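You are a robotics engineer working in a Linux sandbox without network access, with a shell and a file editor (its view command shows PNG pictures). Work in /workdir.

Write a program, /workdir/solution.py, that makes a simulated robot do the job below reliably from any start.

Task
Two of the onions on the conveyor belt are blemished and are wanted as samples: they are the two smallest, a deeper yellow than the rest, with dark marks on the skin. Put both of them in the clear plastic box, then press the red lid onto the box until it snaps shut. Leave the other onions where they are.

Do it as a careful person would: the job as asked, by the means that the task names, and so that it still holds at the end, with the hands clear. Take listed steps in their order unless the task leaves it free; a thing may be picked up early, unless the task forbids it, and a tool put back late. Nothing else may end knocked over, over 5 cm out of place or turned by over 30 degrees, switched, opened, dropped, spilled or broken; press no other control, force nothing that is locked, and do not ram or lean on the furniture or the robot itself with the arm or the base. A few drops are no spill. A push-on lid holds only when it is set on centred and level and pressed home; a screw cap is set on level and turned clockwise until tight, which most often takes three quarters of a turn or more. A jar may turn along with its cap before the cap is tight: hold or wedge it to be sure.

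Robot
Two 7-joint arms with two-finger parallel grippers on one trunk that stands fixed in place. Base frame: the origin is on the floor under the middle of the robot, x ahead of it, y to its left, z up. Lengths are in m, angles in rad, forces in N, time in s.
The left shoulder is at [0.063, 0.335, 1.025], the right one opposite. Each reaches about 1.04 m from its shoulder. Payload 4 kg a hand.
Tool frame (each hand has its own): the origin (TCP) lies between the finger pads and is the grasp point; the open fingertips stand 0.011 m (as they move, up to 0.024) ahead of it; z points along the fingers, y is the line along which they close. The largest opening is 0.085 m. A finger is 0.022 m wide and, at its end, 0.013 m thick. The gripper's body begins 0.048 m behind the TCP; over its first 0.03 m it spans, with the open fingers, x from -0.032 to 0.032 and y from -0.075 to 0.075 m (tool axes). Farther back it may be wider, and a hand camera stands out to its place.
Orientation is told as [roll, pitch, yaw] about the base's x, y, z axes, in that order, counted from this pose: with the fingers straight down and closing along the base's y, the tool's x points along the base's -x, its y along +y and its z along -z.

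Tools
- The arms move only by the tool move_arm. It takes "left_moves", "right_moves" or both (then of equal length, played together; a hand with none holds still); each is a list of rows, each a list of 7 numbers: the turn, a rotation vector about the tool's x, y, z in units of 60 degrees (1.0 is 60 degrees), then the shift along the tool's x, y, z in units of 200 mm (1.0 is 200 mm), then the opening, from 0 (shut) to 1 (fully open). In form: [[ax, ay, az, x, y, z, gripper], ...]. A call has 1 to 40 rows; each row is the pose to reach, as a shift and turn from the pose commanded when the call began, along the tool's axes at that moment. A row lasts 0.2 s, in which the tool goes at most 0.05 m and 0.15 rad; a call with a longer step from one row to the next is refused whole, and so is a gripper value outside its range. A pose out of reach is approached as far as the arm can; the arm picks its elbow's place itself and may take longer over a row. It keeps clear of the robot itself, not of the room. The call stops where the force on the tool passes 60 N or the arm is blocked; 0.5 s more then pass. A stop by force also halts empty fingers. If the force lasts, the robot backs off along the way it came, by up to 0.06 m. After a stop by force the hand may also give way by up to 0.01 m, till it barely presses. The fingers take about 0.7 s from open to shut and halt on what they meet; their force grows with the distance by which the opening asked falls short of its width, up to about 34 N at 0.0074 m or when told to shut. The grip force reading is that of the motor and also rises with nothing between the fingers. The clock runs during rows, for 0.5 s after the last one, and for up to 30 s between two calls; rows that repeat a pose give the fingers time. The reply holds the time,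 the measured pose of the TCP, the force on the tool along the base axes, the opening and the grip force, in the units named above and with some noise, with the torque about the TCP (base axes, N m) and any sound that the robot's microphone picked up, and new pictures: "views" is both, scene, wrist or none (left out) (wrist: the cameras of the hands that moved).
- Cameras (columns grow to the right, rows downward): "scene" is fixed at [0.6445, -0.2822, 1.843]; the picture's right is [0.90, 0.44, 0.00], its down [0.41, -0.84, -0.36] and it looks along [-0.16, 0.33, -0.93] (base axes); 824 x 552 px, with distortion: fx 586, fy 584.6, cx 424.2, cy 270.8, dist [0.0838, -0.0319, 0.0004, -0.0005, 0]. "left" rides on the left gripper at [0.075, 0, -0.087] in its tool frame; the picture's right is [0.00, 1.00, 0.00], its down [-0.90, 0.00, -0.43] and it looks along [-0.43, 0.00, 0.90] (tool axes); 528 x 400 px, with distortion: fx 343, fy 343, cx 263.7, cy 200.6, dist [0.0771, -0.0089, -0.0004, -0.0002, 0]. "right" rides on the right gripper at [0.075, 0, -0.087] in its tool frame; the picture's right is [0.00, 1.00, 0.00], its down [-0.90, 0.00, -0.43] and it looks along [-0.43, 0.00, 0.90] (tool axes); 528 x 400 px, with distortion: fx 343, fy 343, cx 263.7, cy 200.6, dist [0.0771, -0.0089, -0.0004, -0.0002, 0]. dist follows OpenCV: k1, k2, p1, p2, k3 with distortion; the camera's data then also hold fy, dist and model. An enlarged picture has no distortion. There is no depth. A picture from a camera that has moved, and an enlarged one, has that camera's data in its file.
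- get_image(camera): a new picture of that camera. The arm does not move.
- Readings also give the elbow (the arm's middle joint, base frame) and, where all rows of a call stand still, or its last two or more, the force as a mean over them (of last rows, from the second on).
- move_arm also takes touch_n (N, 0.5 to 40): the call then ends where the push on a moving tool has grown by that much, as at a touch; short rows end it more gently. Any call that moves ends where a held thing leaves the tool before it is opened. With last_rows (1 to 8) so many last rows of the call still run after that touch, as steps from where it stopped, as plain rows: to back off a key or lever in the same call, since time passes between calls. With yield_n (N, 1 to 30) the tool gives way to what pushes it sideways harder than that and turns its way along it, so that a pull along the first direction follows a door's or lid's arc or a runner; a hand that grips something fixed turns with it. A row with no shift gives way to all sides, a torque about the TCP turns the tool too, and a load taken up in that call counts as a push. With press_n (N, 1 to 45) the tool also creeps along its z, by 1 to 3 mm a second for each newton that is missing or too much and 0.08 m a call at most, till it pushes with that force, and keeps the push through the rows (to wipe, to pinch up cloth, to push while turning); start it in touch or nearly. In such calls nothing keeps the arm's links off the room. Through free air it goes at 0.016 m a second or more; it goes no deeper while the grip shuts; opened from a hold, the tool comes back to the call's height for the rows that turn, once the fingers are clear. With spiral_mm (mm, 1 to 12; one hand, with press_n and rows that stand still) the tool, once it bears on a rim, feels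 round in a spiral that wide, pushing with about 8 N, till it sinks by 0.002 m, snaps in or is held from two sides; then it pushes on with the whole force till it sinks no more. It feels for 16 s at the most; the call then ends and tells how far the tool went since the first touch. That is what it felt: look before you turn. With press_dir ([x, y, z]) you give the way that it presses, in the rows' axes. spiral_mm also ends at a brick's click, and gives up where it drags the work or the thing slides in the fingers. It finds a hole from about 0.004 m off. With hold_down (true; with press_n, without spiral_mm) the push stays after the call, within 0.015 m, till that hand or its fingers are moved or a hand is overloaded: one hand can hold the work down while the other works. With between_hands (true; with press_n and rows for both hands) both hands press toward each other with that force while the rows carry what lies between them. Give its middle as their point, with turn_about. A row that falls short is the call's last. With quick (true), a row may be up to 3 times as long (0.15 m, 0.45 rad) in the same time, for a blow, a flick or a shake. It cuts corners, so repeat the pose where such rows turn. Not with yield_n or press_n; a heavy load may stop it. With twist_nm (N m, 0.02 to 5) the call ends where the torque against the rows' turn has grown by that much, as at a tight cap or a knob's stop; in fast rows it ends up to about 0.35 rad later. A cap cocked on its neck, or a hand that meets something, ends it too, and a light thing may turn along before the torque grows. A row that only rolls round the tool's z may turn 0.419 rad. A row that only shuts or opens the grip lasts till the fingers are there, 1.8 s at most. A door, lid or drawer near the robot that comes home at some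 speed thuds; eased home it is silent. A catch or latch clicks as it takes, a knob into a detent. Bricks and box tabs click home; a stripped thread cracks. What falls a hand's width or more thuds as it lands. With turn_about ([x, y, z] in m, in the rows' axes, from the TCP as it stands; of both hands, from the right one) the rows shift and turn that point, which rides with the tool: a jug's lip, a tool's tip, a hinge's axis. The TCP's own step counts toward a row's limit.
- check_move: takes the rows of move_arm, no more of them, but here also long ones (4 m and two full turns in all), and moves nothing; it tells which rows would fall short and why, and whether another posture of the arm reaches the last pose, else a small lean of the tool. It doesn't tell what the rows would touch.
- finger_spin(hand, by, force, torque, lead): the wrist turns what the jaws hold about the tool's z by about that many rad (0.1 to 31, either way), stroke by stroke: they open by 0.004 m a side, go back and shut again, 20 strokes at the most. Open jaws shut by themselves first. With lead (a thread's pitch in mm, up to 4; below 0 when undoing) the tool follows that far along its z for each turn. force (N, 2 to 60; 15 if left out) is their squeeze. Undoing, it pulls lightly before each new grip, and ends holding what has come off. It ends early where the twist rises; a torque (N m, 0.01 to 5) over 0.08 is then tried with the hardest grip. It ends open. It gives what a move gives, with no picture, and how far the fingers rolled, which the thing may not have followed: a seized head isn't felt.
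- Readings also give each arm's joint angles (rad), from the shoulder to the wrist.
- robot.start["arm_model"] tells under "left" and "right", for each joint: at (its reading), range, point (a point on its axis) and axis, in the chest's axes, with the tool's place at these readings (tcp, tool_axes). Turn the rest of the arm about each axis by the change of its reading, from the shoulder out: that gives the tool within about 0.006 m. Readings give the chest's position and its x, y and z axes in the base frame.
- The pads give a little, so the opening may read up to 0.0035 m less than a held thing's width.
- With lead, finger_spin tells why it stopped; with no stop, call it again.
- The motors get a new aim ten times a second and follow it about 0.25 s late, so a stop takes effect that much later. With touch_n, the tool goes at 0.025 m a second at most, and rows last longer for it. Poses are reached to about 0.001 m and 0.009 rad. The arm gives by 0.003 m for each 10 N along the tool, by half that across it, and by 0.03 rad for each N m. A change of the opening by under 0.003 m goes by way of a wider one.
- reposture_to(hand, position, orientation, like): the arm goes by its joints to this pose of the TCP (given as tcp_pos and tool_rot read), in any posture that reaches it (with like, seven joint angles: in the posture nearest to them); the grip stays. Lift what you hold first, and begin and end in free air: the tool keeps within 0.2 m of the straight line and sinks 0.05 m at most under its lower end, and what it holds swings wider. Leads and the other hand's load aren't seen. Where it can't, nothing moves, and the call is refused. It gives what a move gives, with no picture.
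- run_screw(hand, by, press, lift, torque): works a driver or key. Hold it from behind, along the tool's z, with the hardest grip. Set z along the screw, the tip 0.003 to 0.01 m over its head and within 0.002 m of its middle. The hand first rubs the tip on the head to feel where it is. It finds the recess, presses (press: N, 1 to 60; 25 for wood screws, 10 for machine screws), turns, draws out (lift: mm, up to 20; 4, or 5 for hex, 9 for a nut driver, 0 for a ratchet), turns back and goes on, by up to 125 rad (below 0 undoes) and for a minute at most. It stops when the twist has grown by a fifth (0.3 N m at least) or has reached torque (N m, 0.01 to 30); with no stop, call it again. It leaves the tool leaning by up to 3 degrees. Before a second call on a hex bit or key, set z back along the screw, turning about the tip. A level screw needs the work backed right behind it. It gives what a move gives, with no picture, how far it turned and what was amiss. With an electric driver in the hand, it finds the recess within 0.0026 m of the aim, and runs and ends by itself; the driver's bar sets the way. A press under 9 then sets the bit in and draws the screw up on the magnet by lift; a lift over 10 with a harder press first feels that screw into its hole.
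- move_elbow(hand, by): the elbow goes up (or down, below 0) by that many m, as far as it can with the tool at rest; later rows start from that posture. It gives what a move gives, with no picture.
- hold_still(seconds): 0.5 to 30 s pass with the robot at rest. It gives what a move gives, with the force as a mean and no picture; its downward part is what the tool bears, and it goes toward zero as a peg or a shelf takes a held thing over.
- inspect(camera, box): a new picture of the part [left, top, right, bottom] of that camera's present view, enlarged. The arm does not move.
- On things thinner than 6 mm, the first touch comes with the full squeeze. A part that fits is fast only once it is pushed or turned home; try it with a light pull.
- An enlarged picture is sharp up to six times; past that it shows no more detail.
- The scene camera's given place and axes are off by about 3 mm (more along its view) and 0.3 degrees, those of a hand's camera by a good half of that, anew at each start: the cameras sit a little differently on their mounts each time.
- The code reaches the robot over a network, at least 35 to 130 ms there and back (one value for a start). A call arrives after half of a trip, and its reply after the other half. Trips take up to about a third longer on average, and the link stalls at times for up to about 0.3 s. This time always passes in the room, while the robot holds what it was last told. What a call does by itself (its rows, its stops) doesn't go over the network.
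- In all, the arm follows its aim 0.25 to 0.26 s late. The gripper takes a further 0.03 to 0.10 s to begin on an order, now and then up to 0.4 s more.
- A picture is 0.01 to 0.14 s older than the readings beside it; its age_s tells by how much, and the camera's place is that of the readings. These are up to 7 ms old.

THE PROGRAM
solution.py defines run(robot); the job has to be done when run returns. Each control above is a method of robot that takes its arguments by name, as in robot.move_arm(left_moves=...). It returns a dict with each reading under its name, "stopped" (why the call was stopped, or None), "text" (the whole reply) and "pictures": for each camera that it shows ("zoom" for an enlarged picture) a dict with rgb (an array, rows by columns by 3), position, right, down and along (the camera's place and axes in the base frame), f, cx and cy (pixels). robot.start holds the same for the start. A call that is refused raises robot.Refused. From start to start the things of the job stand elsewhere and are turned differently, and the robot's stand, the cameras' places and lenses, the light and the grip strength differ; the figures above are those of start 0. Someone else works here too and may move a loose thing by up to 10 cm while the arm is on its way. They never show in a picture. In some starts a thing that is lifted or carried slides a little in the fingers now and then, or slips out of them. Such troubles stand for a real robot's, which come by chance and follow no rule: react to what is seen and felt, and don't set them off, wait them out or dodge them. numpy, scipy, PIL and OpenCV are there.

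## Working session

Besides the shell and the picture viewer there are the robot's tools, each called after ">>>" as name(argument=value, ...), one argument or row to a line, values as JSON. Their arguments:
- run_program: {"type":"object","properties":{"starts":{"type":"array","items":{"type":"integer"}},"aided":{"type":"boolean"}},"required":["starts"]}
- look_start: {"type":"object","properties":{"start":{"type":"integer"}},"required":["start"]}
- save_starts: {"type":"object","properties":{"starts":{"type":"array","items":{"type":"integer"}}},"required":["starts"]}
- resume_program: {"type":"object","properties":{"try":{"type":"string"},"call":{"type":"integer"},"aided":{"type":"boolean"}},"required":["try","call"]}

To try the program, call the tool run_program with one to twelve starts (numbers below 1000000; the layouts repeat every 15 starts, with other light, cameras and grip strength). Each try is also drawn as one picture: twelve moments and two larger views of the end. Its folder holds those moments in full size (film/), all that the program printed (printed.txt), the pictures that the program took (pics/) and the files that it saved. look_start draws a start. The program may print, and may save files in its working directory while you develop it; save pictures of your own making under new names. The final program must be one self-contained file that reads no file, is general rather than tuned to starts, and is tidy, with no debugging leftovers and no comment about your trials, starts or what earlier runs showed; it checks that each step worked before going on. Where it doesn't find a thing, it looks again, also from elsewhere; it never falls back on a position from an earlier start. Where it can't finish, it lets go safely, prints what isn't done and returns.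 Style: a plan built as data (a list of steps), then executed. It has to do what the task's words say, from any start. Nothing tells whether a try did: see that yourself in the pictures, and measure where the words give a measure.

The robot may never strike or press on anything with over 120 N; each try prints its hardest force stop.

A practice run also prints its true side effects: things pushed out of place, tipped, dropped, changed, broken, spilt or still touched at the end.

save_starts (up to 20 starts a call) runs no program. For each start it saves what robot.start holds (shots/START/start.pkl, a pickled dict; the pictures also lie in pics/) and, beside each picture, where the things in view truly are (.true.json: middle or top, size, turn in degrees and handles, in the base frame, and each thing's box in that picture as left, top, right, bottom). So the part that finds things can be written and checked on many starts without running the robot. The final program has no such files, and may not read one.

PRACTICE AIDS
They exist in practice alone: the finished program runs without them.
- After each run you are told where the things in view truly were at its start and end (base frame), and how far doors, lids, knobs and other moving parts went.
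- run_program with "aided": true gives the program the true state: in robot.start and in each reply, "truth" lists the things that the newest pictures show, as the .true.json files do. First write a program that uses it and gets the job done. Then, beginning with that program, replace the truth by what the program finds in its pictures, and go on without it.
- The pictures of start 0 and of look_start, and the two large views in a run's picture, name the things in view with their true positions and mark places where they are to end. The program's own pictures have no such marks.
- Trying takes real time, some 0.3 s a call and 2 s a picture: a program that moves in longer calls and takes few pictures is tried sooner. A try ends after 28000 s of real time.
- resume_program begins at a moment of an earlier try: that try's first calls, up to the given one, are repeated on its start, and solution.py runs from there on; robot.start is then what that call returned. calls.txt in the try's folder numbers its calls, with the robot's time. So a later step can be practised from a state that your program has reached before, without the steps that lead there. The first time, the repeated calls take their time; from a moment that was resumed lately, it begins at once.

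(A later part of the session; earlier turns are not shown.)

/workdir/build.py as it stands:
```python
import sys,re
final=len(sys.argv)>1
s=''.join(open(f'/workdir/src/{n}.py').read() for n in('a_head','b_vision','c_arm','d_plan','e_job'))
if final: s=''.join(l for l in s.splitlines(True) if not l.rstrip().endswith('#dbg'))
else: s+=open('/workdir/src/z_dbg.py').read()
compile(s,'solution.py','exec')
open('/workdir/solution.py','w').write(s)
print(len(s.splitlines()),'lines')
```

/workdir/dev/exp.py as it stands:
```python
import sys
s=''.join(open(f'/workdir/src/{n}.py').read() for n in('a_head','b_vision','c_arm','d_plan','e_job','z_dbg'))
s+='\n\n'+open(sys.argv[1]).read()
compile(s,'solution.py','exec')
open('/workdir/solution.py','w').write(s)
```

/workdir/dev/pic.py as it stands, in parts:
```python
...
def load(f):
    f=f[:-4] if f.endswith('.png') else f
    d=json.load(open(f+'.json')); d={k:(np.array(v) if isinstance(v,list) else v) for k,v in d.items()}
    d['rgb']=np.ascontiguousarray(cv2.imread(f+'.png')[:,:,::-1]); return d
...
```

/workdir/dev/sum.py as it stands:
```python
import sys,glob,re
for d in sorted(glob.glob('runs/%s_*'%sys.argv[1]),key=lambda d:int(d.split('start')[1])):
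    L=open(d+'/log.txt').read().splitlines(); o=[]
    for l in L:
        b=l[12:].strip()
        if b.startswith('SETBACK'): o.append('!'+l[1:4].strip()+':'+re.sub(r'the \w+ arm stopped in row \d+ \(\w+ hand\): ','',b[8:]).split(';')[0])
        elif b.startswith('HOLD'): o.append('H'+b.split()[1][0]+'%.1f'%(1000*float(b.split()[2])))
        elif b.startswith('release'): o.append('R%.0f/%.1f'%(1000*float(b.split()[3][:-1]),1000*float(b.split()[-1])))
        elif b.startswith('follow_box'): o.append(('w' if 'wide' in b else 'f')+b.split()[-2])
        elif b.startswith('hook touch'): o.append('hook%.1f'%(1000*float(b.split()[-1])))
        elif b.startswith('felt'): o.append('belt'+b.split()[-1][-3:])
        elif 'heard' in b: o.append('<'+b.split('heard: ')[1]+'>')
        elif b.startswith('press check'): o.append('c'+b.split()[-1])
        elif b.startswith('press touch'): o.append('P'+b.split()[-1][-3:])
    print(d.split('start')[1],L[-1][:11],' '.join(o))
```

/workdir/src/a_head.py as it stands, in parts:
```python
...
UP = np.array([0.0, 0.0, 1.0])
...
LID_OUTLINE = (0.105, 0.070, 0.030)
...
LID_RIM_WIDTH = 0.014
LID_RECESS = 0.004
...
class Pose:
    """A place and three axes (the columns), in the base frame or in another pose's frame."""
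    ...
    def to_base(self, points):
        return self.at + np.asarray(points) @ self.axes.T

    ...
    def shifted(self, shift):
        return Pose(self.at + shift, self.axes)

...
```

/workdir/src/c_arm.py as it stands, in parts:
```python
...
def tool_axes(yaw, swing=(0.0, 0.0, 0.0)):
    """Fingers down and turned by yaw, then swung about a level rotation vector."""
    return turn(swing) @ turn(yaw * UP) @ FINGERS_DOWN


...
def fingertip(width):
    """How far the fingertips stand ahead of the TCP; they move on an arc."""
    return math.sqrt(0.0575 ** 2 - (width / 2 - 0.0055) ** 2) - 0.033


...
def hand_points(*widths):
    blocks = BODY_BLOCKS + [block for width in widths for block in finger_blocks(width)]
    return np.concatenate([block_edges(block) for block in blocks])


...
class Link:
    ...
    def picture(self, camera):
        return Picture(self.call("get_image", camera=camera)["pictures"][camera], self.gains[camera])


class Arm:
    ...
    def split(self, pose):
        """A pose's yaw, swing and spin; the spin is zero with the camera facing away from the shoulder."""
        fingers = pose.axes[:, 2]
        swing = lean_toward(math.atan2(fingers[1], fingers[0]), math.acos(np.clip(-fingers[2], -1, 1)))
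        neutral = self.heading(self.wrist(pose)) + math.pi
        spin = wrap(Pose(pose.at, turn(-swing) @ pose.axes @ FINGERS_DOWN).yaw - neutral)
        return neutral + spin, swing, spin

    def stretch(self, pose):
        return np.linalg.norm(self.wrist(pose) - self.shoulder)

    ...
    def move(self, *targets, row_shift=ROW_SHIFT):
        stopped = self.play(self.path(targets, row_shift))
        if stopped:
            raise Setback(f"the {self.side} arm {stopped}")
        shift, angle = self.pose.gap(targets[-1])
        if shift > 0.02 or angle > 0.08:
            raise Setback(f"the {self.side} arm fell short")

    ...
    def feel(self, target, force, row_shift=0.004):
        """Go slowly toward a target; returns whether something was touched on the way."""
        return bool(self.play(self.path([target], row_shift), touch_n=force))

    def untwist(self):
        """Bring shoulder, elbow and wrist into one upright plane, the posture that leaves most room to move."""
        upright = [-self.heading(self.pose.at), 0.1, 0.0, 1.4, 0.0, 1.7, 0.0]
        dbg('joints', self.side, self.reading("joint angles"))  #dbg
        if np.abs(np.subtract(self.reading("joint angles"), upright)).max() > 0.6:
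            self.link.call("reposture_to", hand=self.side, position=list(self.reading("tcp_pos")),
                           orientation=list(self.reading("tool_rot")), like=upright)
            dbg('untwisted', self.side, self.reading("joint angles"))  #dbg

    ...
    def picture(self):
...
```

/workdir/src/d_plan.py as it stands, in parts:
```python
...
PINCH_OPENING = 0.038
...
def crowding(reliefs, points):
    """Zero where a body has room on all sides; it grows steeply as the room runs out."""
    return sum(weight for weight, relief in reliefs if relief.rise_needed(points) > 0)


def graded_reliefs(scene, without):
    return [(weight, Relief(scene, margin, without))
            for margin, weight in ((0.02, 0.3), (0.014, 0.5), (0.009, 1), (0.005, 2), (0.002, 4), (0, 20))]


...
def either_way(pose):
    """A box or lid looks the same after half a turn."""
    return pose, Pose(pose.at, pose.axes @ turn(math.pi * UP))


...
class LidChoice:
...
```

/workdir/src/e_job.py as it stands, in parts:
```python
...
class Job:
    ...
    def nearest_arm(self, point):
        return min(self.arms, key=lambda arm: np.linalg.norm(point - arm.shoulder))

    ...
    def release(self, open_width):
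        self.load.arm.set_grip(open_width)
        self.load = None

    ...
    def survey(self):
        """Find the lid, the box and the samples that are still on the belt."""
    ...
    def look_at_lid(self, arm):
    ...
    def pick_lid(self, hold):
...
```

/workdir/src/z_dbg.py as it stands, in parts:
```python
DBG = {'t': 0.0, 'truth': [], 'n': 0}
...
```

View /workdir/runs/024_start28/film.png

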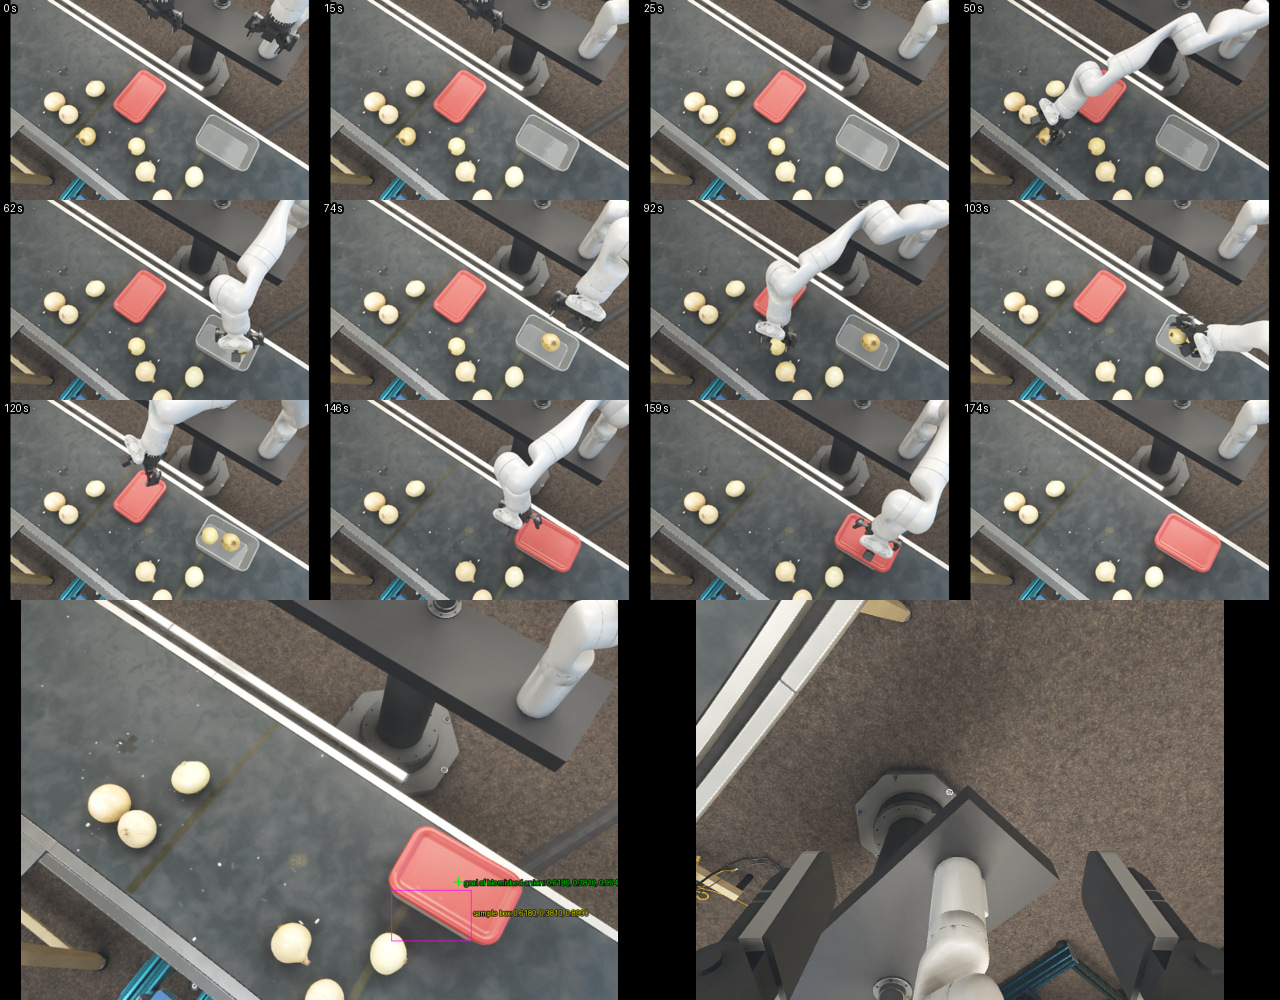

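```bash
cd /workdir; sed -i 's/upright = \[-self.heading(self.pose.at)/upright = [-self.outward * self.heading(self.pose.at)/' src/c_arm.py; ls dev; for s in 2 7; do cat runs/019_start$s/log.txt runs/019_start$s/printed.txt 2>/dev/null | tail -22 | cut -c1-150; done; tail -45 runs/019_start2/solution.py
```

```text
a.png
b.txt
ed.py
env.py
exp.py
hist.py
lay.py
lib.py
m.py
mask.py
o.txt
pic.py
pk.py
s_a.png
s_b.png
sheet.py
sum.py
tc.py
tf.py
tl.py
top.py
tp.py
tv.py
wb.py
x_model.py
x_pinch.py
x_pull.py
[ 33  59.9] pinch left cost 1.64 lean 0
[ 35  64.3]   find_lid 1.00 0.98
[ 35  64.3] lid at [ 0.6396 -0.0374  0.8777] yaw -0.3 tilt 0.4 | err [0.6 0.6 1.2] yaw -0.3 true tilt 0
[ 35  64.3] pinch left cost 1.65 lean 0
  touch    t 47.5 z 0.8958 lid in tool [ -1.  -96.9  26.9] tilt 0 w 0.0378 g 0.0 Fz 0.6 T [-0.01, -0.01, 0.01]
  shut     t 49.2 z 0.8974 lid in tool [ -1.3 -99.1  28.5] tilt 0 w 0.0118 g 34.6 Fz 2.2 T [-0.06, -0.15, 0.01]
  up10     t 50.6 z 0.9066 lid in tool [ -0.7 -99.2  27.5] tilt 0 w 0.0118 g 34.2 Fz 0.0 T [0.02, 0.07, 0.02]
  up30     t 52.1 z 0.9257 lid in tool [ -2.3 -97.3  56.8] tilt 0 w 0.0 g 27.5 Fz 0.3 T [0.0, 0.02, -0.01]
  wait     t 53.0 z 0.9253 lid in tool [ -2.3 -97.2  56.4] tilt 0 w 0.0 g 27.4 Fz 0.1 T [0.0, -0.01, 0.0]
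  up60     t 54.2 z 0.9588 lid in tool [ -1.  -99.1  89.9] tilt 0 w 0.0 g 27.4 Fz -0.5 T [-0.02, 0.02, 0.01]
  dn20     t 55.5 z 0.9161 lid in tool [ -0.5 -95.2  47.1] tilt 0 w 0.0 g 27.3 Fz -0.1 T [0.04, 0.01, -0.01]
  up60     t 56.8 z 0.9581 lid in tool [ -0.8 -95.6  89.4] tilt 0 w 0.0 g 27.6 Fz -0.4 T [0.01, 0.0, 0.0]
  dn3      t 58.2 z 0.9007 lid in tool [ -3.7 -95.6  32. ] tilt 0 w 0.0 g 27.3 Fz -0.6 T [0.03, 0.02, 0.02]
  touch    t 80.3 z 0.8956 lid in tool [ -0.2 -95.8  27.2] tilt 0 w 0.0382 g 0.0 Fz -0.2 T [-0.02, 0.01, 0.01]
  shut     t 81.9 z 0.8973 lid in tool [ -1.3 -99.3  28.3] tilt 0 w 0.012 g 33.2 Fz 4.0 T [0.04, 0.11, -0.01]
  up10     t 83.4 z 0.9040 lid in tool [ -1.1 -98.8  28. ] tilt 0 w 0.012 g 34.1 Fz 0.2 T [-0.02, 0.03, -0.01]
  up30     t 84.8 z 0.9274 lid in tool [ -0.3 -99.2  27.5] tilt 0 w 0.012 g 33.5 Fz -0.2 T [0.0, 0.05, -0.01]
  wait     t 88.7 z 0.9272 lid in tool [ -0.5 -99.3  28.2] tilt 0 w 0.012 g 33.1 Fz -1.1 T [0.01, 0.06, 0.01]
  up60     t 90.0 z 0.9580 lid in tool [ -0.8 -99.2  28. ] tilt 0 w 0.012 g 33.9 Fz -0.2 T [0.0, 0.05, -0.01]
  dn20     t 91.2 z 0.9170 lid in tool [ -0.6 -99.1  28. ] tilt 0 w 0.012 g 33.9 Fz 0.0 T [-0.01, 0.07, -0.01]
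  up60     t 92.5 z 0.9582 lid in tool [ -1.1 -99.2  28.2] tilt 0 w 0.012 g 33.7 Fz -0.9 T [-0.02, 0.02, 0.03]
  dn3      t 94.0 z 0.8995 lid in tool [ -1.  -98.6  28.5] tilt 0 w 0.012 g 34.2 Fz 0.0 T [-0.03, 0.03, 0.0]
[ 34  65.3] pinch left cost 1.46 lean 0
[ 36  69.5]   find_lid 1.00 1.00
[ 36  69.5] lid at [ 0.5917 -0.1371  0.8805] yaw 0.1 tilt 0.2 | err [ 0.7 -0.1  4. ] yaw 0.1 true tilt 0
[ 36  69.5] pinch left cost 1.46 lean 0
  touch    t 50.5 z 0.8957 lid in tool [ -0.8 -97.3  27.5] tilt 0 w 0.0388 g 0.3 Fz -0.6 T [0.0, -0.02, -0.01]
  shut     t 52.2 z 0.8971 lid in tool [ -1.9 -99.2  28.9] tilt 0 w 0.0119 g 41.9 Fz 2.9 T [-0.01, 0.03, -0.01]
  up10     t 53.6 z 0.9059 lid in tool [ -1.2 -98.9  28.6] tilt 0 w 0.0119 g 41.7 Fz -0.1 T [0.0, 0.04, 0.0]
  up30     t 55.0 z 0.9262 lid in tool [ -1.1 -98.4  28.5] tilt 0 w 0.0119 g 41.5 Fz 0.1 T [0.05, 0.07, 0.02]
  wait     t 58.8 z 0.9270 lid in tool [ -1.1 -98.5  28.3] tilt 0 w 0.0119 g 41.4 Fz -0.8 T [0.0, 0.07, -0.03]
  up60     t 60.1 z 0.9561 lid in tool [ -1.4 -98.6  28.6] tilt 0 w 0.0119 g 41.4 Fz -1.0 T [0.0, 0.06, 0.0]
  dn20     t 61.1 z 0.9170 lid in tool [ -1.2 -98.6  28.5] tilt 0 w 0.0119 g 41.9 Fz -0.8 T [0.0, 0.07, -0.01]
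  up60     t 62.3 z 0.9570 lid in tool [ -1.2 -99.1  29.2] tilt 0 w 0.0119 g 41.7 Fz -0.5 T [0.02, 0.02, 0.01]
  dn3      t 63.7 z 0.9003 lid in tool [ -1.5 -98.7  29.4] tilt 0 w 0.0119 g 41.9 Fz -0.5 T [0.03, 0.07, -0.01]
  touch    t 84.3 z 0.8958 lid in tool [ -1.1 -98.1  27.8] tilt 0 w 0.0385 g 0.5 Fz 1.0 T [0.04, -0.01, -0.01]
  shut     t 85.9 z 0.8972 lid in tool [ -0.4 -99.3  29.3] tilt 0 w 0.012 g 41.9 Fz 3.4 T [0.0, -0.04, -0.04]
  up10     t 87.3 z 0.9057 lid in tool [ -1.  -98.8  29.2] tilt 0 w 0.012 g 41.8 Fz -0.9 T [0.01, 0.0, 0.04]
  up30     t 88.8 z 0.9266 lid in tool [ -0.5 -99.2  28.8] tilt 0 w 0.012 g 41.8 Fz -0.5 T [0.01, 0.02, -0.01]
  wait     t 92.6 z 0.9266 lid in tool [ -0.5 -99.1  28.8] tilt 0 w 0.012 g 41.9 Fz -0.6 T [-0.02, 0.05, 0.0]
  up60     t 93.8 z 0.9568 lid in tool [ -0.8 -98.7  29. ] tilt 0 w 0.012 g 41.9 Fz -0.5 T [0.03, 0.08, 0.05]
  dn20     t 94.8 z 0.9190 lid in tool [ -1.2 -98.3  28.6] tilt 1 w 0.012 g 41.1 Fz -0.7 T [-0.03, 0.07, 0.0]
  up60     t 95.8 z 0.9566 lid in tool [ -1.  -98.3  28.9] tilt 0 w 0.012 g 41.3 Fz 0.3 T [0.06, 0.02, 0.01]
  dn3      t 97.2 z 0.8991 lid in tool [ -0.8 -98.2  28.6] tilt 0 w 0.012 g 42.2 Fz -0.2 T [-0.01, 0.05, 0.01]
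def dbg_onions(onions):
    out = []
    for o in onions:
        s = '(%.3f,%.3f) d%.1f y%.2f m%.2f e%.2f' % (*o.at[:2], o.radius * 2000, o.yellow, o.marks, o.clear_edge)
        for t in DBG['truth']:
            e = o.at - t['centre']
            if 'onion' in t['name'] and np.linalg.norm(e) < 0.04:
                s += ' %s%s' % ('*' if 'blem' in t['name'] else '', np.round(e * 1000).astype(int))
        out.append(s)
    dbg('  onions', ' ; '.join(out))


def dbg_force(arm):
    dbg('  at', arm.reading('tcp_pos'), 'F', arm.reading('ft_force'), 'T', arm.reading('torque'), 'w', arm.reading('opening'))


def rel(job,arm,tag):
    job.link.picture(arm.side)
    for t in DBG['truth']:
        if t['name']=='lid':
            print('  %-8s'%tag,'t %.1f'%DBG['t'],'z %.4f'%arm.pose.at[2],'lid in tool',np.round(1000*arm.pose.to_local(np.array(t['centre'])),1),'tilt',t['tilt'],'w',arm.reading('opening'),'g',arm.reading('finger_force'),'Fz',arm.reading('ft_force')[2],'T',arm.reading('torque'))
def run(robot):
    job=Job(robot)
    job.survey()
    for k in range(2):
        try:
            job.look_at_lid(job.choose_lid_hold().arm)
            hold=job.choose_lid_hold()
            arm = job.use(hold.arm, PINCH_OPENING)
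            job.travel(arm, (hold.lid * hold.pinch).shifted(UP * PINCH_HOVER))
            fit = fit_contour(lid_contour, [arm.picture()], hold.lid, LEVEL)
            target = fit.pose * hold.pinch
            arm.move(target.shifted(UP * 0.015)); arm.settle(target.shifted(UP * 0.015))
            arm.feel(target.shifted(UP * -0.012), 2, 0.0015)
            rel(job,arm,'touch')
            arm.set_grip(0); rel(job,arm,'shut'); p=arm.pose
            arm.move(p.shifted(UP*0.01),row_shift=0.005); rel(job,arm,'up10')
            arm.move(p.shifted(UP*0.03),row_shift=0.01); rel(job,arm,'up30')
            arm.play([arm.pose]*15); rel(job,arm,'wait')
            arm.move(p.shifted(UP*0.06),row_shift=0.03); rel(job,arm,'up60')
            arm.move(p.shifted(UP*0.02),row_shift=0.04); rel(job,arm,'dn20')
            arm.move(p.shifted(UP*0.06),row_shift=0.04); rel(job,arm,'up60')
            arm.move(p.shifted(UP*0.003),row_shift=0.02); rel(job,arm,'dn3')
            arm.set_grip(PINCH_OPENING)
        except Setback as e: print(e); rel(job,arm,'lost')
```

```bash
cd /workdir; cat > dev/x_side.py <<'E'
SIDE=True
if SIDE:
  def pinch_on_lid(camera_side, lean):
    axes = tool_axes((1+camera_side) * math.pi / 2, (0, lean, 0))
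    tips = np.array([0, LID_RIM_WIDTH / 2 - LID_OUTLINE[1], 0.011 * abs(math.sin(lean)) - LID_RECESS])
    return Pose(tips - fingertip(LID_RIM_WIDTH) * axes[:, 2], axes)
def lid_over_box(box,*a): return box
def run(robot):
    job=Job(robot)
    job.survey()
    for k in range(3):
        try:
            job.scene.box=job.scene.lid.shifted(UP*0.01) if 0 else job.scene.box
            arm=job.nearest_arm(job.scene.lid.at)
            job.look_at_lid(arm)
            hold=min((LidChoice(arm.stretch(l*pinch_on_lid(c,0))+0.1*abs(arm.split(l*pinch_on_lid(c,0))[2])+crowding(graded_reliefs(job.scene,job.scene.lid),(l*pinch_on_lid(c,0)).to_base(hand_points(PINCH_OPENING,LID_RIM_WIDTH))),arm,l,pinch_on_lid(c,0),None) for l in either_way(job.scene.lid) for c in(1,-1)),key=lambda h:h.cost)
            job.pick_lid(hold); p=arm.pose; t0=DBG['t']; w=arm.width
            for dz in(0.05,0.0,0.05,0.0,0.05,0.0): arm.move(p.shifted(UP*dz),row_shift=0.01)
            job.link.picture(arm.side)
            print('held w',w,arm.width,'for %.0f s'%(DBG['t']-t0),'tilt',[t['tilt'] for t in DBG['truth'] if t['name']=='lid'])
            job.load.taken_at=job.load.taken_at; arm.feel(job.load.taken_at,3); job.release(PINCH_OPENING)
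        except Setback as e:
            print('LOST after %.1f'%(DBG['t']-t0),str(e)[-90:-40]); job.load=None; job.survey()
E
python3 dev/exp.py dev/x_side.py
```

```text
(no output)
```

>>> run_program(
  starts=[2,7,12,17,28],
  aided=true,
)

```text
start 2: the program crashed; ended at 58 s after 20 calls; force stops 0; side effects: sample box/cap is still touched; picture: runs/025_start2/film.png
truly, at the start (base frame, m): blemished onion middle [0.77, 0.13, 0.882], turned -67.0 degrees; sample box middle [0.622, 0.308, 0.899], turned -68.0 degrees; blemished onion middle [0.878, -0.027, 0.882], turned 46.0 degrees; lid middle [0.64, -0.038, 0.868], turned 0.0 degrees
truly, at the end (base frame, m): blemished onion middle [0.77, 0.13, 0.882], turned -67.0 degrees; sample box middle [0.622, 0.308, 0.899], turned -68.0 degrees; blemished onion middle [0.878, -0.027, 0.882], turned 46.0 degrees; lid middle [0.64, -0.04, 0.872], turned 0.0 degrees; onion middle [0.724, -0.198, 0.883], turned 0.0 degrees; onion middle [0.866, -0.212, 0.886], turned 0.0 degrees; onion middle [0.858, -0.291, 0.881], turned 0.0 degrees; onion middle [0.865, 0.166, 0.887], turned 0.0 degrees; onion middle [0.778, 0.312, 0.885], turned 0.0 degrees
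Traceback (most recent call last):
  File "solution.py", line 1389, in run
    job.pick_lid(hold); p=arm.pose; t0=DBG['t']; w=arm.width
    ~~~~~~~~~~~~^^^^^^
  File "solution.py", line 1196, in pick_lid
    self.take_hold(arm, LID_RIM_WIDTH - 0.002, 0.004)
    ~~~~~~~~~~~~~~^^^^^^^^^^^^^^^^^^^^^^^^^^^^^^^^^^^
  File "solution.py", line 1001, in take_hold
    require(abs(arm.width - width) < tolerance, f"the jaws shut to {arm.width:.3f} m instead of {width:.3f} m")
    ~~~~~~~^^^^^^^^^^^^^^^^^^^^^^^^^^^^^^^^^^^^^^^^^^^^^^^^^^^^^^^^^^^^^^^^^^^^^^^^^^^^^^^^^^^^^^^^^^^^^^^^^^^^
  File "solution.py", line 930, in require
    raise Setback(problem)
<run_path>.Setback: the jaws shut to 0.000 m instead of 0.012 m

During handling of the above exception, another exception occurred:

Traceback (most recent call last):
  File "solution.py", line 1395, in run
    print('LOST after %.1f'%(DBG['t']-t0),str(e)[-90:-40]); job.load=None; job.survey()
                                      ^^
UnboundLocalError: cannot access local variable 't0' where it is not associated with a value

start 7: the program crashed; ended at 55 s after 19 calls; force stops 0; side effects: sample box/cap is still touched; picture: runs/025_start7/film.png
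truly, at the start (base frame, m): blemished onion middle [0.681, 0.31, 0.882], turned 138.0 degrees; sample box middle [0.549, 0.131, 0.899], turned -117.0 degrees; blemished onion middle [0.817, -0.041, 0.882], turned -168.0 degrees; lid middle [0.59, -0.138, 0.868], turned 0.0 degrees; onion middle [0.728, 0.212, 0.885], turned 0.0 degrees
truly, at the end (base frame, m): blemished onion middle [0.681, 0.31, 0.882], turned 138.0 degrees; sample box middle [0.549, 0.131, 0.899], turned -117.0 degrees; blemished onion middle [0.817, -0.041, 0.882], turned -168.0 degrees; lid middle [0.59, -0.138, 0.872], turned 0.0 degrees; onion middle [0.674, -0.298, 0.883], turned 0.0 degrees; onion middle [0.816, -0.312, 0.886], turned 0.0 degrees; onion middle [0.815, 0.066, 0.887], turned 0.0 degrees; onion middle [0.728, 0.212, 0.885], turned 0.0 degrees
Traceback (most recent call last):
  File "solution.py", line 1389, in run
    job.pick_lid(hold); p=arm.pose; t0=DBG['t']; w=arm.width
    ~~~~~~~~~~~~^^^^^^
  File "solution.py", line 1196, in pick_lid
    self.take_hold(arm, LID_RIM_WIDTH - 0.002, 0.004)
    ~~~~~~~~~~~~~~^^^^^^^^^^^^^^^^^^^^^^^^^^^^^^^^^^^
  File "solution.py", line 1001, in take_hold
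    require(abs(arm.width - width) < tolerance, f"the jaws shut to {arm.width:.3f} m instead of {width:.3f} m")
    ~~~~~~~^^^^^^^^^^^^^^^^^^^^^^^^^^^^^^^^^^^^^^^^^^^^^^^^^^^^^^^^^^^^^^^^^^^^^^^^^^^^^^^^^^^^^^^^^^^^^^^^^^^^
  File "solution.py", line 930, in require
    raise Setback(problem)
<run_path>.Setback: the jaws shut to 0.000 m instead of 0.012 m

During handling of the above exception, another exception occurred:

Traceback (most recent call last):
  File "solution.py", line 1395, in run
    print('LOST after %.1f'%(DBG['t']-t0),str(e)[-90:-40]); job.load=None; job.survey()
                                      ^^
UnboundLocalError: cannot access local variable 't0' where it is not associated with a value

start 12: the program crashed; ended at 50 s after 15 calls; force stops 0; side effects: sample box/cap is still touched; picture: runs/025_start12/film.png
truly, at the start (base frame, m): blemished onion middle [0.848, 0.28, 0.882], turned 66.0 degrees; sample box middle [0.54, 0.038, 0.899], turned 77.0 degrees; blemished onion middle [0.755, -0.13, 0.882], turned 162.0 degrees; lid middle [0.59, -0.199, 0.868], turned 0.0 degrees; onion middle [0.674, -0.359, 0.883], turned 0.0 degrees
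truly, at the end (base frame, m): blemished onion middle [0.848, 0.28, 0.882], turned 66.0 degrees; sample box middle [0.54, 0.038, 0.899], turned 77.0 degrees; blemished onion middle [0.755, -0.13, 0.882], turned 162.0 degrees; lid middle [0.591, -0.198, 0.872], turned -1.0 degrees; onion middle [0.674, -0.359, 0.883], turned 0.0 degrees; onion middle [0.816, -0.373, 0.886], turned 0.0 degrees; onion middle [0.808, -0.452, 0.881], turned 0.0 degrees; onion middle [0.815, 0.005, 0.887], turned 0.0 degrees; onion middle [0.728, 0.151, 0.885], turned 0.0 degrees
Traceback (most recent call last):
  File "solution.py", line 1389, in run
    job.pick_lid(hold); p=arm.pose; t0=DBG['t']; w=arm.width
    ~~~~~~~~~~~~^^^^^^
  File "solution.py", line 1196, in pick_lid
    self.take_hold(arm, LID_RIM_WIDTH - 0.002, 0.004)
    ~~~~~~~~~~~~~~^^^^^^^^^^^^^^^^^^^^^^^^^^^^^^^^^^^
  File "solution.py", line 1001, in take_hold
    require(abs(arm.width - width) < tolerance, f"the jaws shut to {arm.width:.3f} m instead of {width:.3f} m")
    ~~~~~~~^^^^^^^^^^^^^^^^^^^^^^^^^^^^^^^^^^^^^^^^^^^^^^^^^^^^^^^^^^^^^^^^^^^^^^^^^^^^^^^^^^^^^^^^^^^^^^^^^^^^
  File "solution.py", line 930, in require
    raise Setback(problem)
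<run_path>.Setback: the jaws shut to 0.000 m instead of 0.012 m

During handling of the above exception, another exception occurred:

Traceback (most recent call last):
  File "solution.py", line 1395, in run
    print('LOST after %.1f'%(DBG['t']-t0),str(e)[-90:-40]); job.load=None; job.survey()
                                      ^^
UnboundLocalError: cannot access local variable 't0' where it is not associated with a value

start 17: the program crashed; ended at 62 s after 20 calls; force stops 0; side effects: sample box/cap is still touched; picture: runs/025_start17/film.png
truly, at the start (base frame, m): blemished onion middle [0.77, 0.13, 0.882], turned -67.0 degrees; sample box middle [0.622, 0.308, 0.899], turned -68.0 degrees; blemished onion middle [0.878, -0.027, 0.882], turned 46.0 degrees; lid middle [0.64, -0.038, 0.868], turned 0.0 degrees
truly, at the end (base frame, m): blemished onion middle [0.77, 0.13, 0.882], turned -67.0 degrees; sample box middle [0.622, 0.308, 0.899], turned -68.0 degrees; blemished onion middle [0.878, -0.027, 0.882], turned 46.0 degrees; lid middle [0.64, -0.041, 0.871], turned 0.0 degrees; onion middle [0.724, -0.198, 0.883], turned 0.0 degrees; onion middle [0.866, -0.212, 0.886], turned 0.0 degrees; onion middle [0.858, -0.291, 0.881], turned 0.0 degrees; onion middle [0.865, 0.166, 0.887], turned 0.0 degrees; onion middle [0.778, 0.312, 0.885], turned 0.0 degrees
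Traceback (most recent call last):
  File "solution.py", line 1389, in run
    job.pick_lid(hold); p=arm.pose; t0=DBG['t']; w=arm.width
    ~~~~~~~~~~~~^^^^^^
  File "solution.py", line 1196, in pick_lid
    self.take_hold(arm, LID_RIM_WIDTH - 0.002, 0.004)
    ~~~~~~~~~~~~~~^^^^^^^^^^^^^^^^^^^^^^^^^^^^^^^^^^^
  File "solution.py", line 1001, in take_hold
    require(abs(arm.width - width) < tolerance, f"the jaws shut to {arm.width:.3f} m instead of {width:.3f} m")
    ~~~~~~~^^^^^^^^^^^^^^^^^^^^^^^^^^^^^^^^^^^^^^^^^^^^^^^^^^^^^^^^^^^^^^^^^^^^^^^^^^^^^^^^^^^^^^^^^^^^^^^^^^^^
  File "solution.py", line 930, in require
    raise Setback(problem)
<run_path>.Setback: the jaws shut to 0.000 m instead of 0.012 m

During handling of the above exception, another exception occurred:

Traceback (most recent call last):
  File "solution.py", line 1395, in run
    print('LOST after %.1f'%(DBG['t']-t0),str(e)[-90:-40]); job.load=None; job.survey()
                                      ^^
UnboundLocalError: cannot access local variable 't0' where it is not associated with a value

start 28: the program crashed; ended at 60 s after 18 calls; force stops 0; side effects: sample box/cap is still touched; picture: runs/025_start28/film.png
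truly, at the start (base frame, m): blemished onion middle [0.811, 0.122, 0.882], turned 88.0 degrees; sample box middle [0.618, 0.381, 0.899], turned 94.0 degrees; blemished onion middle [0.889, -0.053, 0.882], turned 76.0 degrees; lid middle [0.64, 0.005, 0.868], turned 0.0 degrees; onion middle [0.724, -0.156, 0.883], turned 0.0 degrees
truly, at the end (base frame, m): blemished onion middle [0.811, 0.122, 0.882], turned 88.0 degrees; sample box middle [0.618, 0.381, 0.899], turned 94.0 degrees; blemished onion middle [0.889, -0.053, 0.882], turned 76.0 degrees; lid middle [0.64, 0.004, 0.872], turned 0.0 degrees; onion middle [0.724, -0.156, 0.883], turned 0.0 degrees; onion middle [0.866, -0.169, 0.886], turned 0.0 degrees; onion middle [0.858, -0.248, 0.881], turned 0.0 degrees; onion middle [0.865, 0.209, 0.887], turned 0.0 degrees; onion middle [0.778, 0.355, 0.885], turned 0.0 degrees
Traceback (most recent call last):
  File "solution.py", line 1389, in run
    job.pick_lid(hold); p=arm.pose; t0=DBG['t']; w=arm.width
    ~~~~~~~~~~~~^^^^^^
  File "solution.py", line 1196, in pick_lid
    self.take_hold(arm, LID_RIM_WIDTH - 0.002, 0.004)
    ~~~~~~~~~~~~~~^^^^^^^^^^^^^^^^^^^^^^^^^^^^^^^^^^^
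  File "solution.py", line 1001, in take_hold
    require(abs(arm.width - width) < tolerance, f"the jaws shut to {arm.width:.3f} m instead of {width:.3f} m")
    ~~~~~~~^^^^^^^^^^^^^^^^^^^^^^^^^^^^^^^^^^^^^^^^^^^^^^^^^^^^^^^^^^^^^^^^^^^^^^^^^^^^^^^^^^^^^^^^^^^^^^^^^^^^
  File "solution.py", line 930, in require
    raise Setback(problem)
<run_path>.Setback: the jaws shut to 0.000 m instead of 0.012 m

During handling of the above exception, another exception occurred:

Traceback (most recent call last):
  File "solution.py", line 1395, in run
    print('LOST after %.1f'%(DBG['t']-t0),str(e)[-90:-40]); job.load=None; job.survey()
                                      ^^
UnboundLocalError: cannot access local variable 't0' where it is not associated with a value
```

```bash
cd /workdir; python3 build.py
```

```text
1370 lines
```

>>> run_program(
  starts=[31,33,34,35,36,37,38,39,41,42,44,47],
)

```text
start 31: the program ran to its end; ended at 189 s after 78 calls; force stops 0; side effects: none; picture: runs/026_start31/film.png
truly, at the start (base frame, m): blemished onion middle [0.778, 0.262, 0.882], turned 86.0 degrees; sample box middle [0.61, 0.39, 0.899], turned -162.0 degrees; blemished onion middle [0.9, 0.072, 0.882], turned 100.0 degrees
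truly, at the end (base frame, m): sample box middle [0.613, 0.391, 0.899], turned -162.0 degrees; lid middle [0.614, 0.391, 0.948], turned 18.0 degrees
Both samples are in the box and the lid is shut.

start 33: the program ran to its end; ended at 198 s after 79 calls; force stops 0; side effects: none; picture: runs/026_start33/film.png
truly, at the start (base frame, m): blemished onion middle [0.879, -0.028, 0.882], turned -75.0 degrees; sample box middle [0.6, 0.09, 0.899], turned 143.0 degrees; blemished onion middle [0.917, -0.137, 0.882], turned 98.0 degrees; lid middle [0.64, -0.114, 0.868], turned 0.0 degrees
truly, at the end (base frame, m): 
Both samples are in the box and the lid is shut.

start 34: the program ran to its end; ended at 202 s after 76 calls; force stops 0; side effects: none; picture: runs/026_start34/film.png
truly, at the start (base frame, m): blemished onion middle [0.78, 0.367, 0.882], turned -95.0 degrees; sample box middle [0.689, 0.029, 0.899], turned -172.0 degrees; blemished onion middle [0.818, -0.212, 0.882], turned -153.0 degrees; lid middle [0.64, -0.169, 0.868], turned 0.0 degrees
truly, at the end (base frame, m): 
Both samples are in the box and the lid is shut.

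start 35: the program ran to its end; ended at 232 s after 94 calls; force stops 0; side effects: none; picture: runs/026_start35/film.png
truly, at the start (base frame, m): blemished onion middle [0.862, 0.292, 0.882], turned -77.0 degrees; sample box middle [0.615, 0.128, 0.899], turned 92.0 degrees; blemished onion middle [0.887, -0.142, 0.882], turned 163.0 degrees; lid middle [0.64, -0.221, 0.868], turned 0.0 degrees
truly, at the end (base frame, m): 
Setback: the right arm stopped in row 13 (right hand): the held thing left the tool; the commanded pose is now the measured one.
Both samples are in the box and the lid is shut.

start 36: the program ran to its end; ended at 188 s after 76 calls; force stops 0; side effects: none; picture: runs/026_start36/film.png
truly, at the start (base frame, m): blemished onion middle [0.606, 0.127, 0.882], turned 89.0 degrees; sample box middle [0.596, -0.096, 0.899], turned 166.0 degrees; blemished onion middle [0.776, -0.33, 0.882], turned -28.0 degrees
truly, at the end (base frame, m): blemished onion middle [0.654, -0.108, 0.886], turned 102.0 degrees; sample box middle [0.599, -0.096, 0.899], turned 165.0 degrees
Both samples are in the box and the lid is shut.

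start 37: the program ran to its end; ended at 199 s after 78 calls; force stops 0; side effects: none; picture: runs/026_start37/film.png
truly, at the start (base frame, m): blemished onion middle [0.681, 0.31, 0.882], turned 138.0 degrees; sample box middle [0.549, 0.131, 0.899], turned -117.0 degrees; blemished onion middle [0.817, -0.041, 0.882], turned -168.0 degrees; lid middle [0.59, -0.138, 0.868], turned 0.0 degrees; onion middle [0.728, 0.212, 0.885], turned 0.0 degrees
truly, at the end (base frame, m): sample box middle [0.549, 0.131, 0.899], turned -117.0 degrees
Both samples are in the box and the lid is shut.

start 38: the program ran to its end; ended at 195 s after 76 calls; force stops 0; side effects: none; picture: runs/026_start38/film.png
truly, at the start (base frame, m): blemished onion middle [0.8, 0.225, 0.882], turned 32.0 degrees; sample box middle [0.598, 0.063, 0.899], turned 95.0 degrees; blemished onion middle [0.858, -0.277, 0.882], turned -180.0 degrees
truly, at the end (base frame, m): sample box middle [0.598, 0.064, 0.899], turned 95.0 degrees
Both samples are in the box and the lid is shut.

start 39: the program ran to its end; ended at 190 s after 78 calls; force stops 0; side effects: none; picture: runs/026_start39/film.png
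truly, at the start (base frame, m): blemished onion middle [0.928, 0.24, 0.882], turned 56.0 degrees; sample box middle [0.574, 0.209, 0.899], turned -84.0 degrees; blemished onion middle [0.818, -0.204, 0.882], turned -7.0 degrees; lid middle [0.64, -0.171, 0.868], turned 0.0 degrees
truly, at the end (base frame, m): 
Both samples are in the box and the lid is shut.

start 41: the program ran to its end; ended at 432 s after 190 calls; force stops 0; side effects: none; picture: runs/026_start41/film.png
truly, at the start (base frame, m): blemished onion middle [0.823, 0.168, 0.882], turned -88.0 degrees; sample box middle [0.658, 0.283, 0.899], turned 68.0 degrees; blemished onion middle [0.948, 0.019, 0.882], turned 155.0 degrees; lid middle [0.69, -0.063, 0.868], turned 0.0 degrees
truly, at the end (base frame, m): sample box middle [0.659, 0.284, 0.899], turned 68.0 degrees
Setback: the blemished onion is not where it was.
Setback: the blemished onion is not where it was.
Setback: the blemished onion is not where it was.
Setback: the blemished onion is not where it was.
Both samples are in the box and the lid is shut.

start 42: the program ran to its end; ended at 254 s after 108 calls; force stops 0; side effects: none; picture: runs/026_start42/film.png
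truly, at the start (base frame, m): blemished onion middle [0.848, 0.28, 0.882], turned 66.0 degrees; sample box middle [0.54, 0.038, 0.899], turned 77.0 degrees; blemished onion middle [0.755, -0.13, 0.882], turned 162.0 degrees; lid middle [0.59, -0.199, 0.868], turned 0.0 degrees; onion middle [0.674, -0.359, 0.883], turned 0.0 degrees
truly, at the end (base frame, m): 
Setback: the right arm stopped in row 13 (right hand): the held thing left the tool; the commanded pose is now the measured one.
Setback: the right arm stopped in row 1 (right hand): the held thing left the tool; the commanded pose is now the measured one.
Setback: the fingers did not find the lid's rim.
Both samples are in the box and the lid is shut.

start 44: the program ran to its end; ended at 192 s after 79 calls; force stops 0; side effects: none; picture: runs/026_start44/film.png
truly, at the start (base frame, m): blemished onion middle [0.796, 0.399, 0.882], turned 62.0 degrees; sample box middle [0.576, 0.206, 0.899], turned 101.0 degrees; blemished onion middle [0.924, -0.074, 0.882], turned 97.0 degrees; lid middle [0.64, -0.049, 0.868], turned 0.0 degrees
truly, at the end (base frame, m): 
Both samples are in the box and the lid is shut.

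start 47: the program ran to its end; ended at 182 s after 76 calls; force stops 0; side effects: none; picture: runs/026_start47/film.png
truly, at the start (base frame, m): blemished onion middle [0.77, 0.13, 0.882], turned -67.0 degrees; sample box middle [0.622, 0.308, 0.899], turned -68.0 degrees; blemished onion middle [0.878, -0.027, 0.882], turned 46.0 degrees; lid middle [0.64, -0.038, 0.868], turned 0.0 degrees
truly, at the end (base frame, m): 
Both samples are in the box and the lid is shut.
```

```bash
cd /workdir; python3 dev/sum.py 026; wc -l src/*.py solution.py; ls runs | tail -15
```

```text
31 [ 78 189.0] Hl68.5 f0.99 R1/68.5 Hl65.3 f0.95 R2/65.3 Hl12.2 belt493 f0.91 hook-0.9 <snap> c1.00 P758
33 [ 79 198.0] Hr65.2 f0.94 R3/65.2 Hr64.8 f0.94 R3/64.8 Hl11.9 belt500 f0.95 hook3.1 c1.00 P761 <snap>
34 [ 76 201.6] Hr64.8 f0.87 w0.87 R2/63.9 Hl64.2 f0.99 R2/64.2 Hr11.8 belt501 f1.00 hook-1.6 c1.00 P772 <snap>
35 [ 94 231.5] Hr67.5 f0.82 w0.82 R2/67.5 Hl65.1 f0.97 R1/65.1 Hr11.8 belt501 !59:the held thing left the tool Hl12.1 f0.94 hook3.7 c1.00 P760 <snap>
36 [ 76 187.8] Hr66.1 f0.81 w0.81 R2/66.1 Hr62.9 f0.83 w0.83 R2/62.9 Hr12.1 belt500 f1.00 hook1.8 c0.94 P760 <snap>
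37 [ 78 198.6] Hr68.0 f0.87 w0.87 R2/68.0 Hl64.8 f0.75 w0.76 R1/64.8 Hl12.0 belt498 f0.89 w0.89 hook-1.2 c1.00 P760 <snap>
38 [ 76 195.3] Hl61.4 f0.92 R1/61.4 Hr64.5 f0.85 w0.85 R1/64.5 Hr12.2 belt502 f0.97 hook-2.1 <snap> c1.00 P759
39 [ 78 189.8] Hr65.8 f0.94 R1/65.8 Hl65.3 f0.95 R1/65.3 Hl11.9 belt499 f0.94 hook1.2 c1.00 P761 <snap>
41 [190 431.8] !14:the blemished onion is not where it was Hl64.9 f0.99 R1/64.9 !59:the blemished onion is not where it was !88:the blemished onion is not where it was !117:the blemished onion is not where it was Hl67.5 f0.88 w0.88 R2/67.5 Hl12.1 belt492 f0.97 hook2.6 c1.00 P759 <snap>
42 [108 253.8] Hr67.0 f0.72 w0.72 R2/67.0 Hl64.0 f0.63 w0.63 R1/62.8 Hr12.1 belt500 !57:the held thing left the tool !58:the held thing left the tool !71:the fingers did not find the lid's rim Hl11.8 f0.94 hook1.7 c1.00 P760 <snap>
44 [ 79 192.2] Hr66.6 f0.80 w0.80 R3/66.6 Hl63.8 f0.74 w0.74 R2/63.8 Hl12.2 belt493 f0.91 hook-1.6 c1.00 P761 <snap>
47 [ 76 181.7] Hl65.5 f0.93 R1/64.1 Hl65.1 f0.99 R0/64.3 Hl11.8 belt499 f1.00 hook-1.3 <snap> c1.00 P758
   118 src/a_head.py
   386 src/b_vision.py
   220 src/c_arm.py
   196 src/d_plan.py
   384 src/e_job.py
    66 src/z_dbg.py
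  1370 solution.py
  2740 total
025_start2
025_start28
025_start7
026_start31
026_start33
026_start34
026_start35
026_start36
026_start37
026_start38
026_start39
026_start41
026_start42
026_start44
026_start47
```

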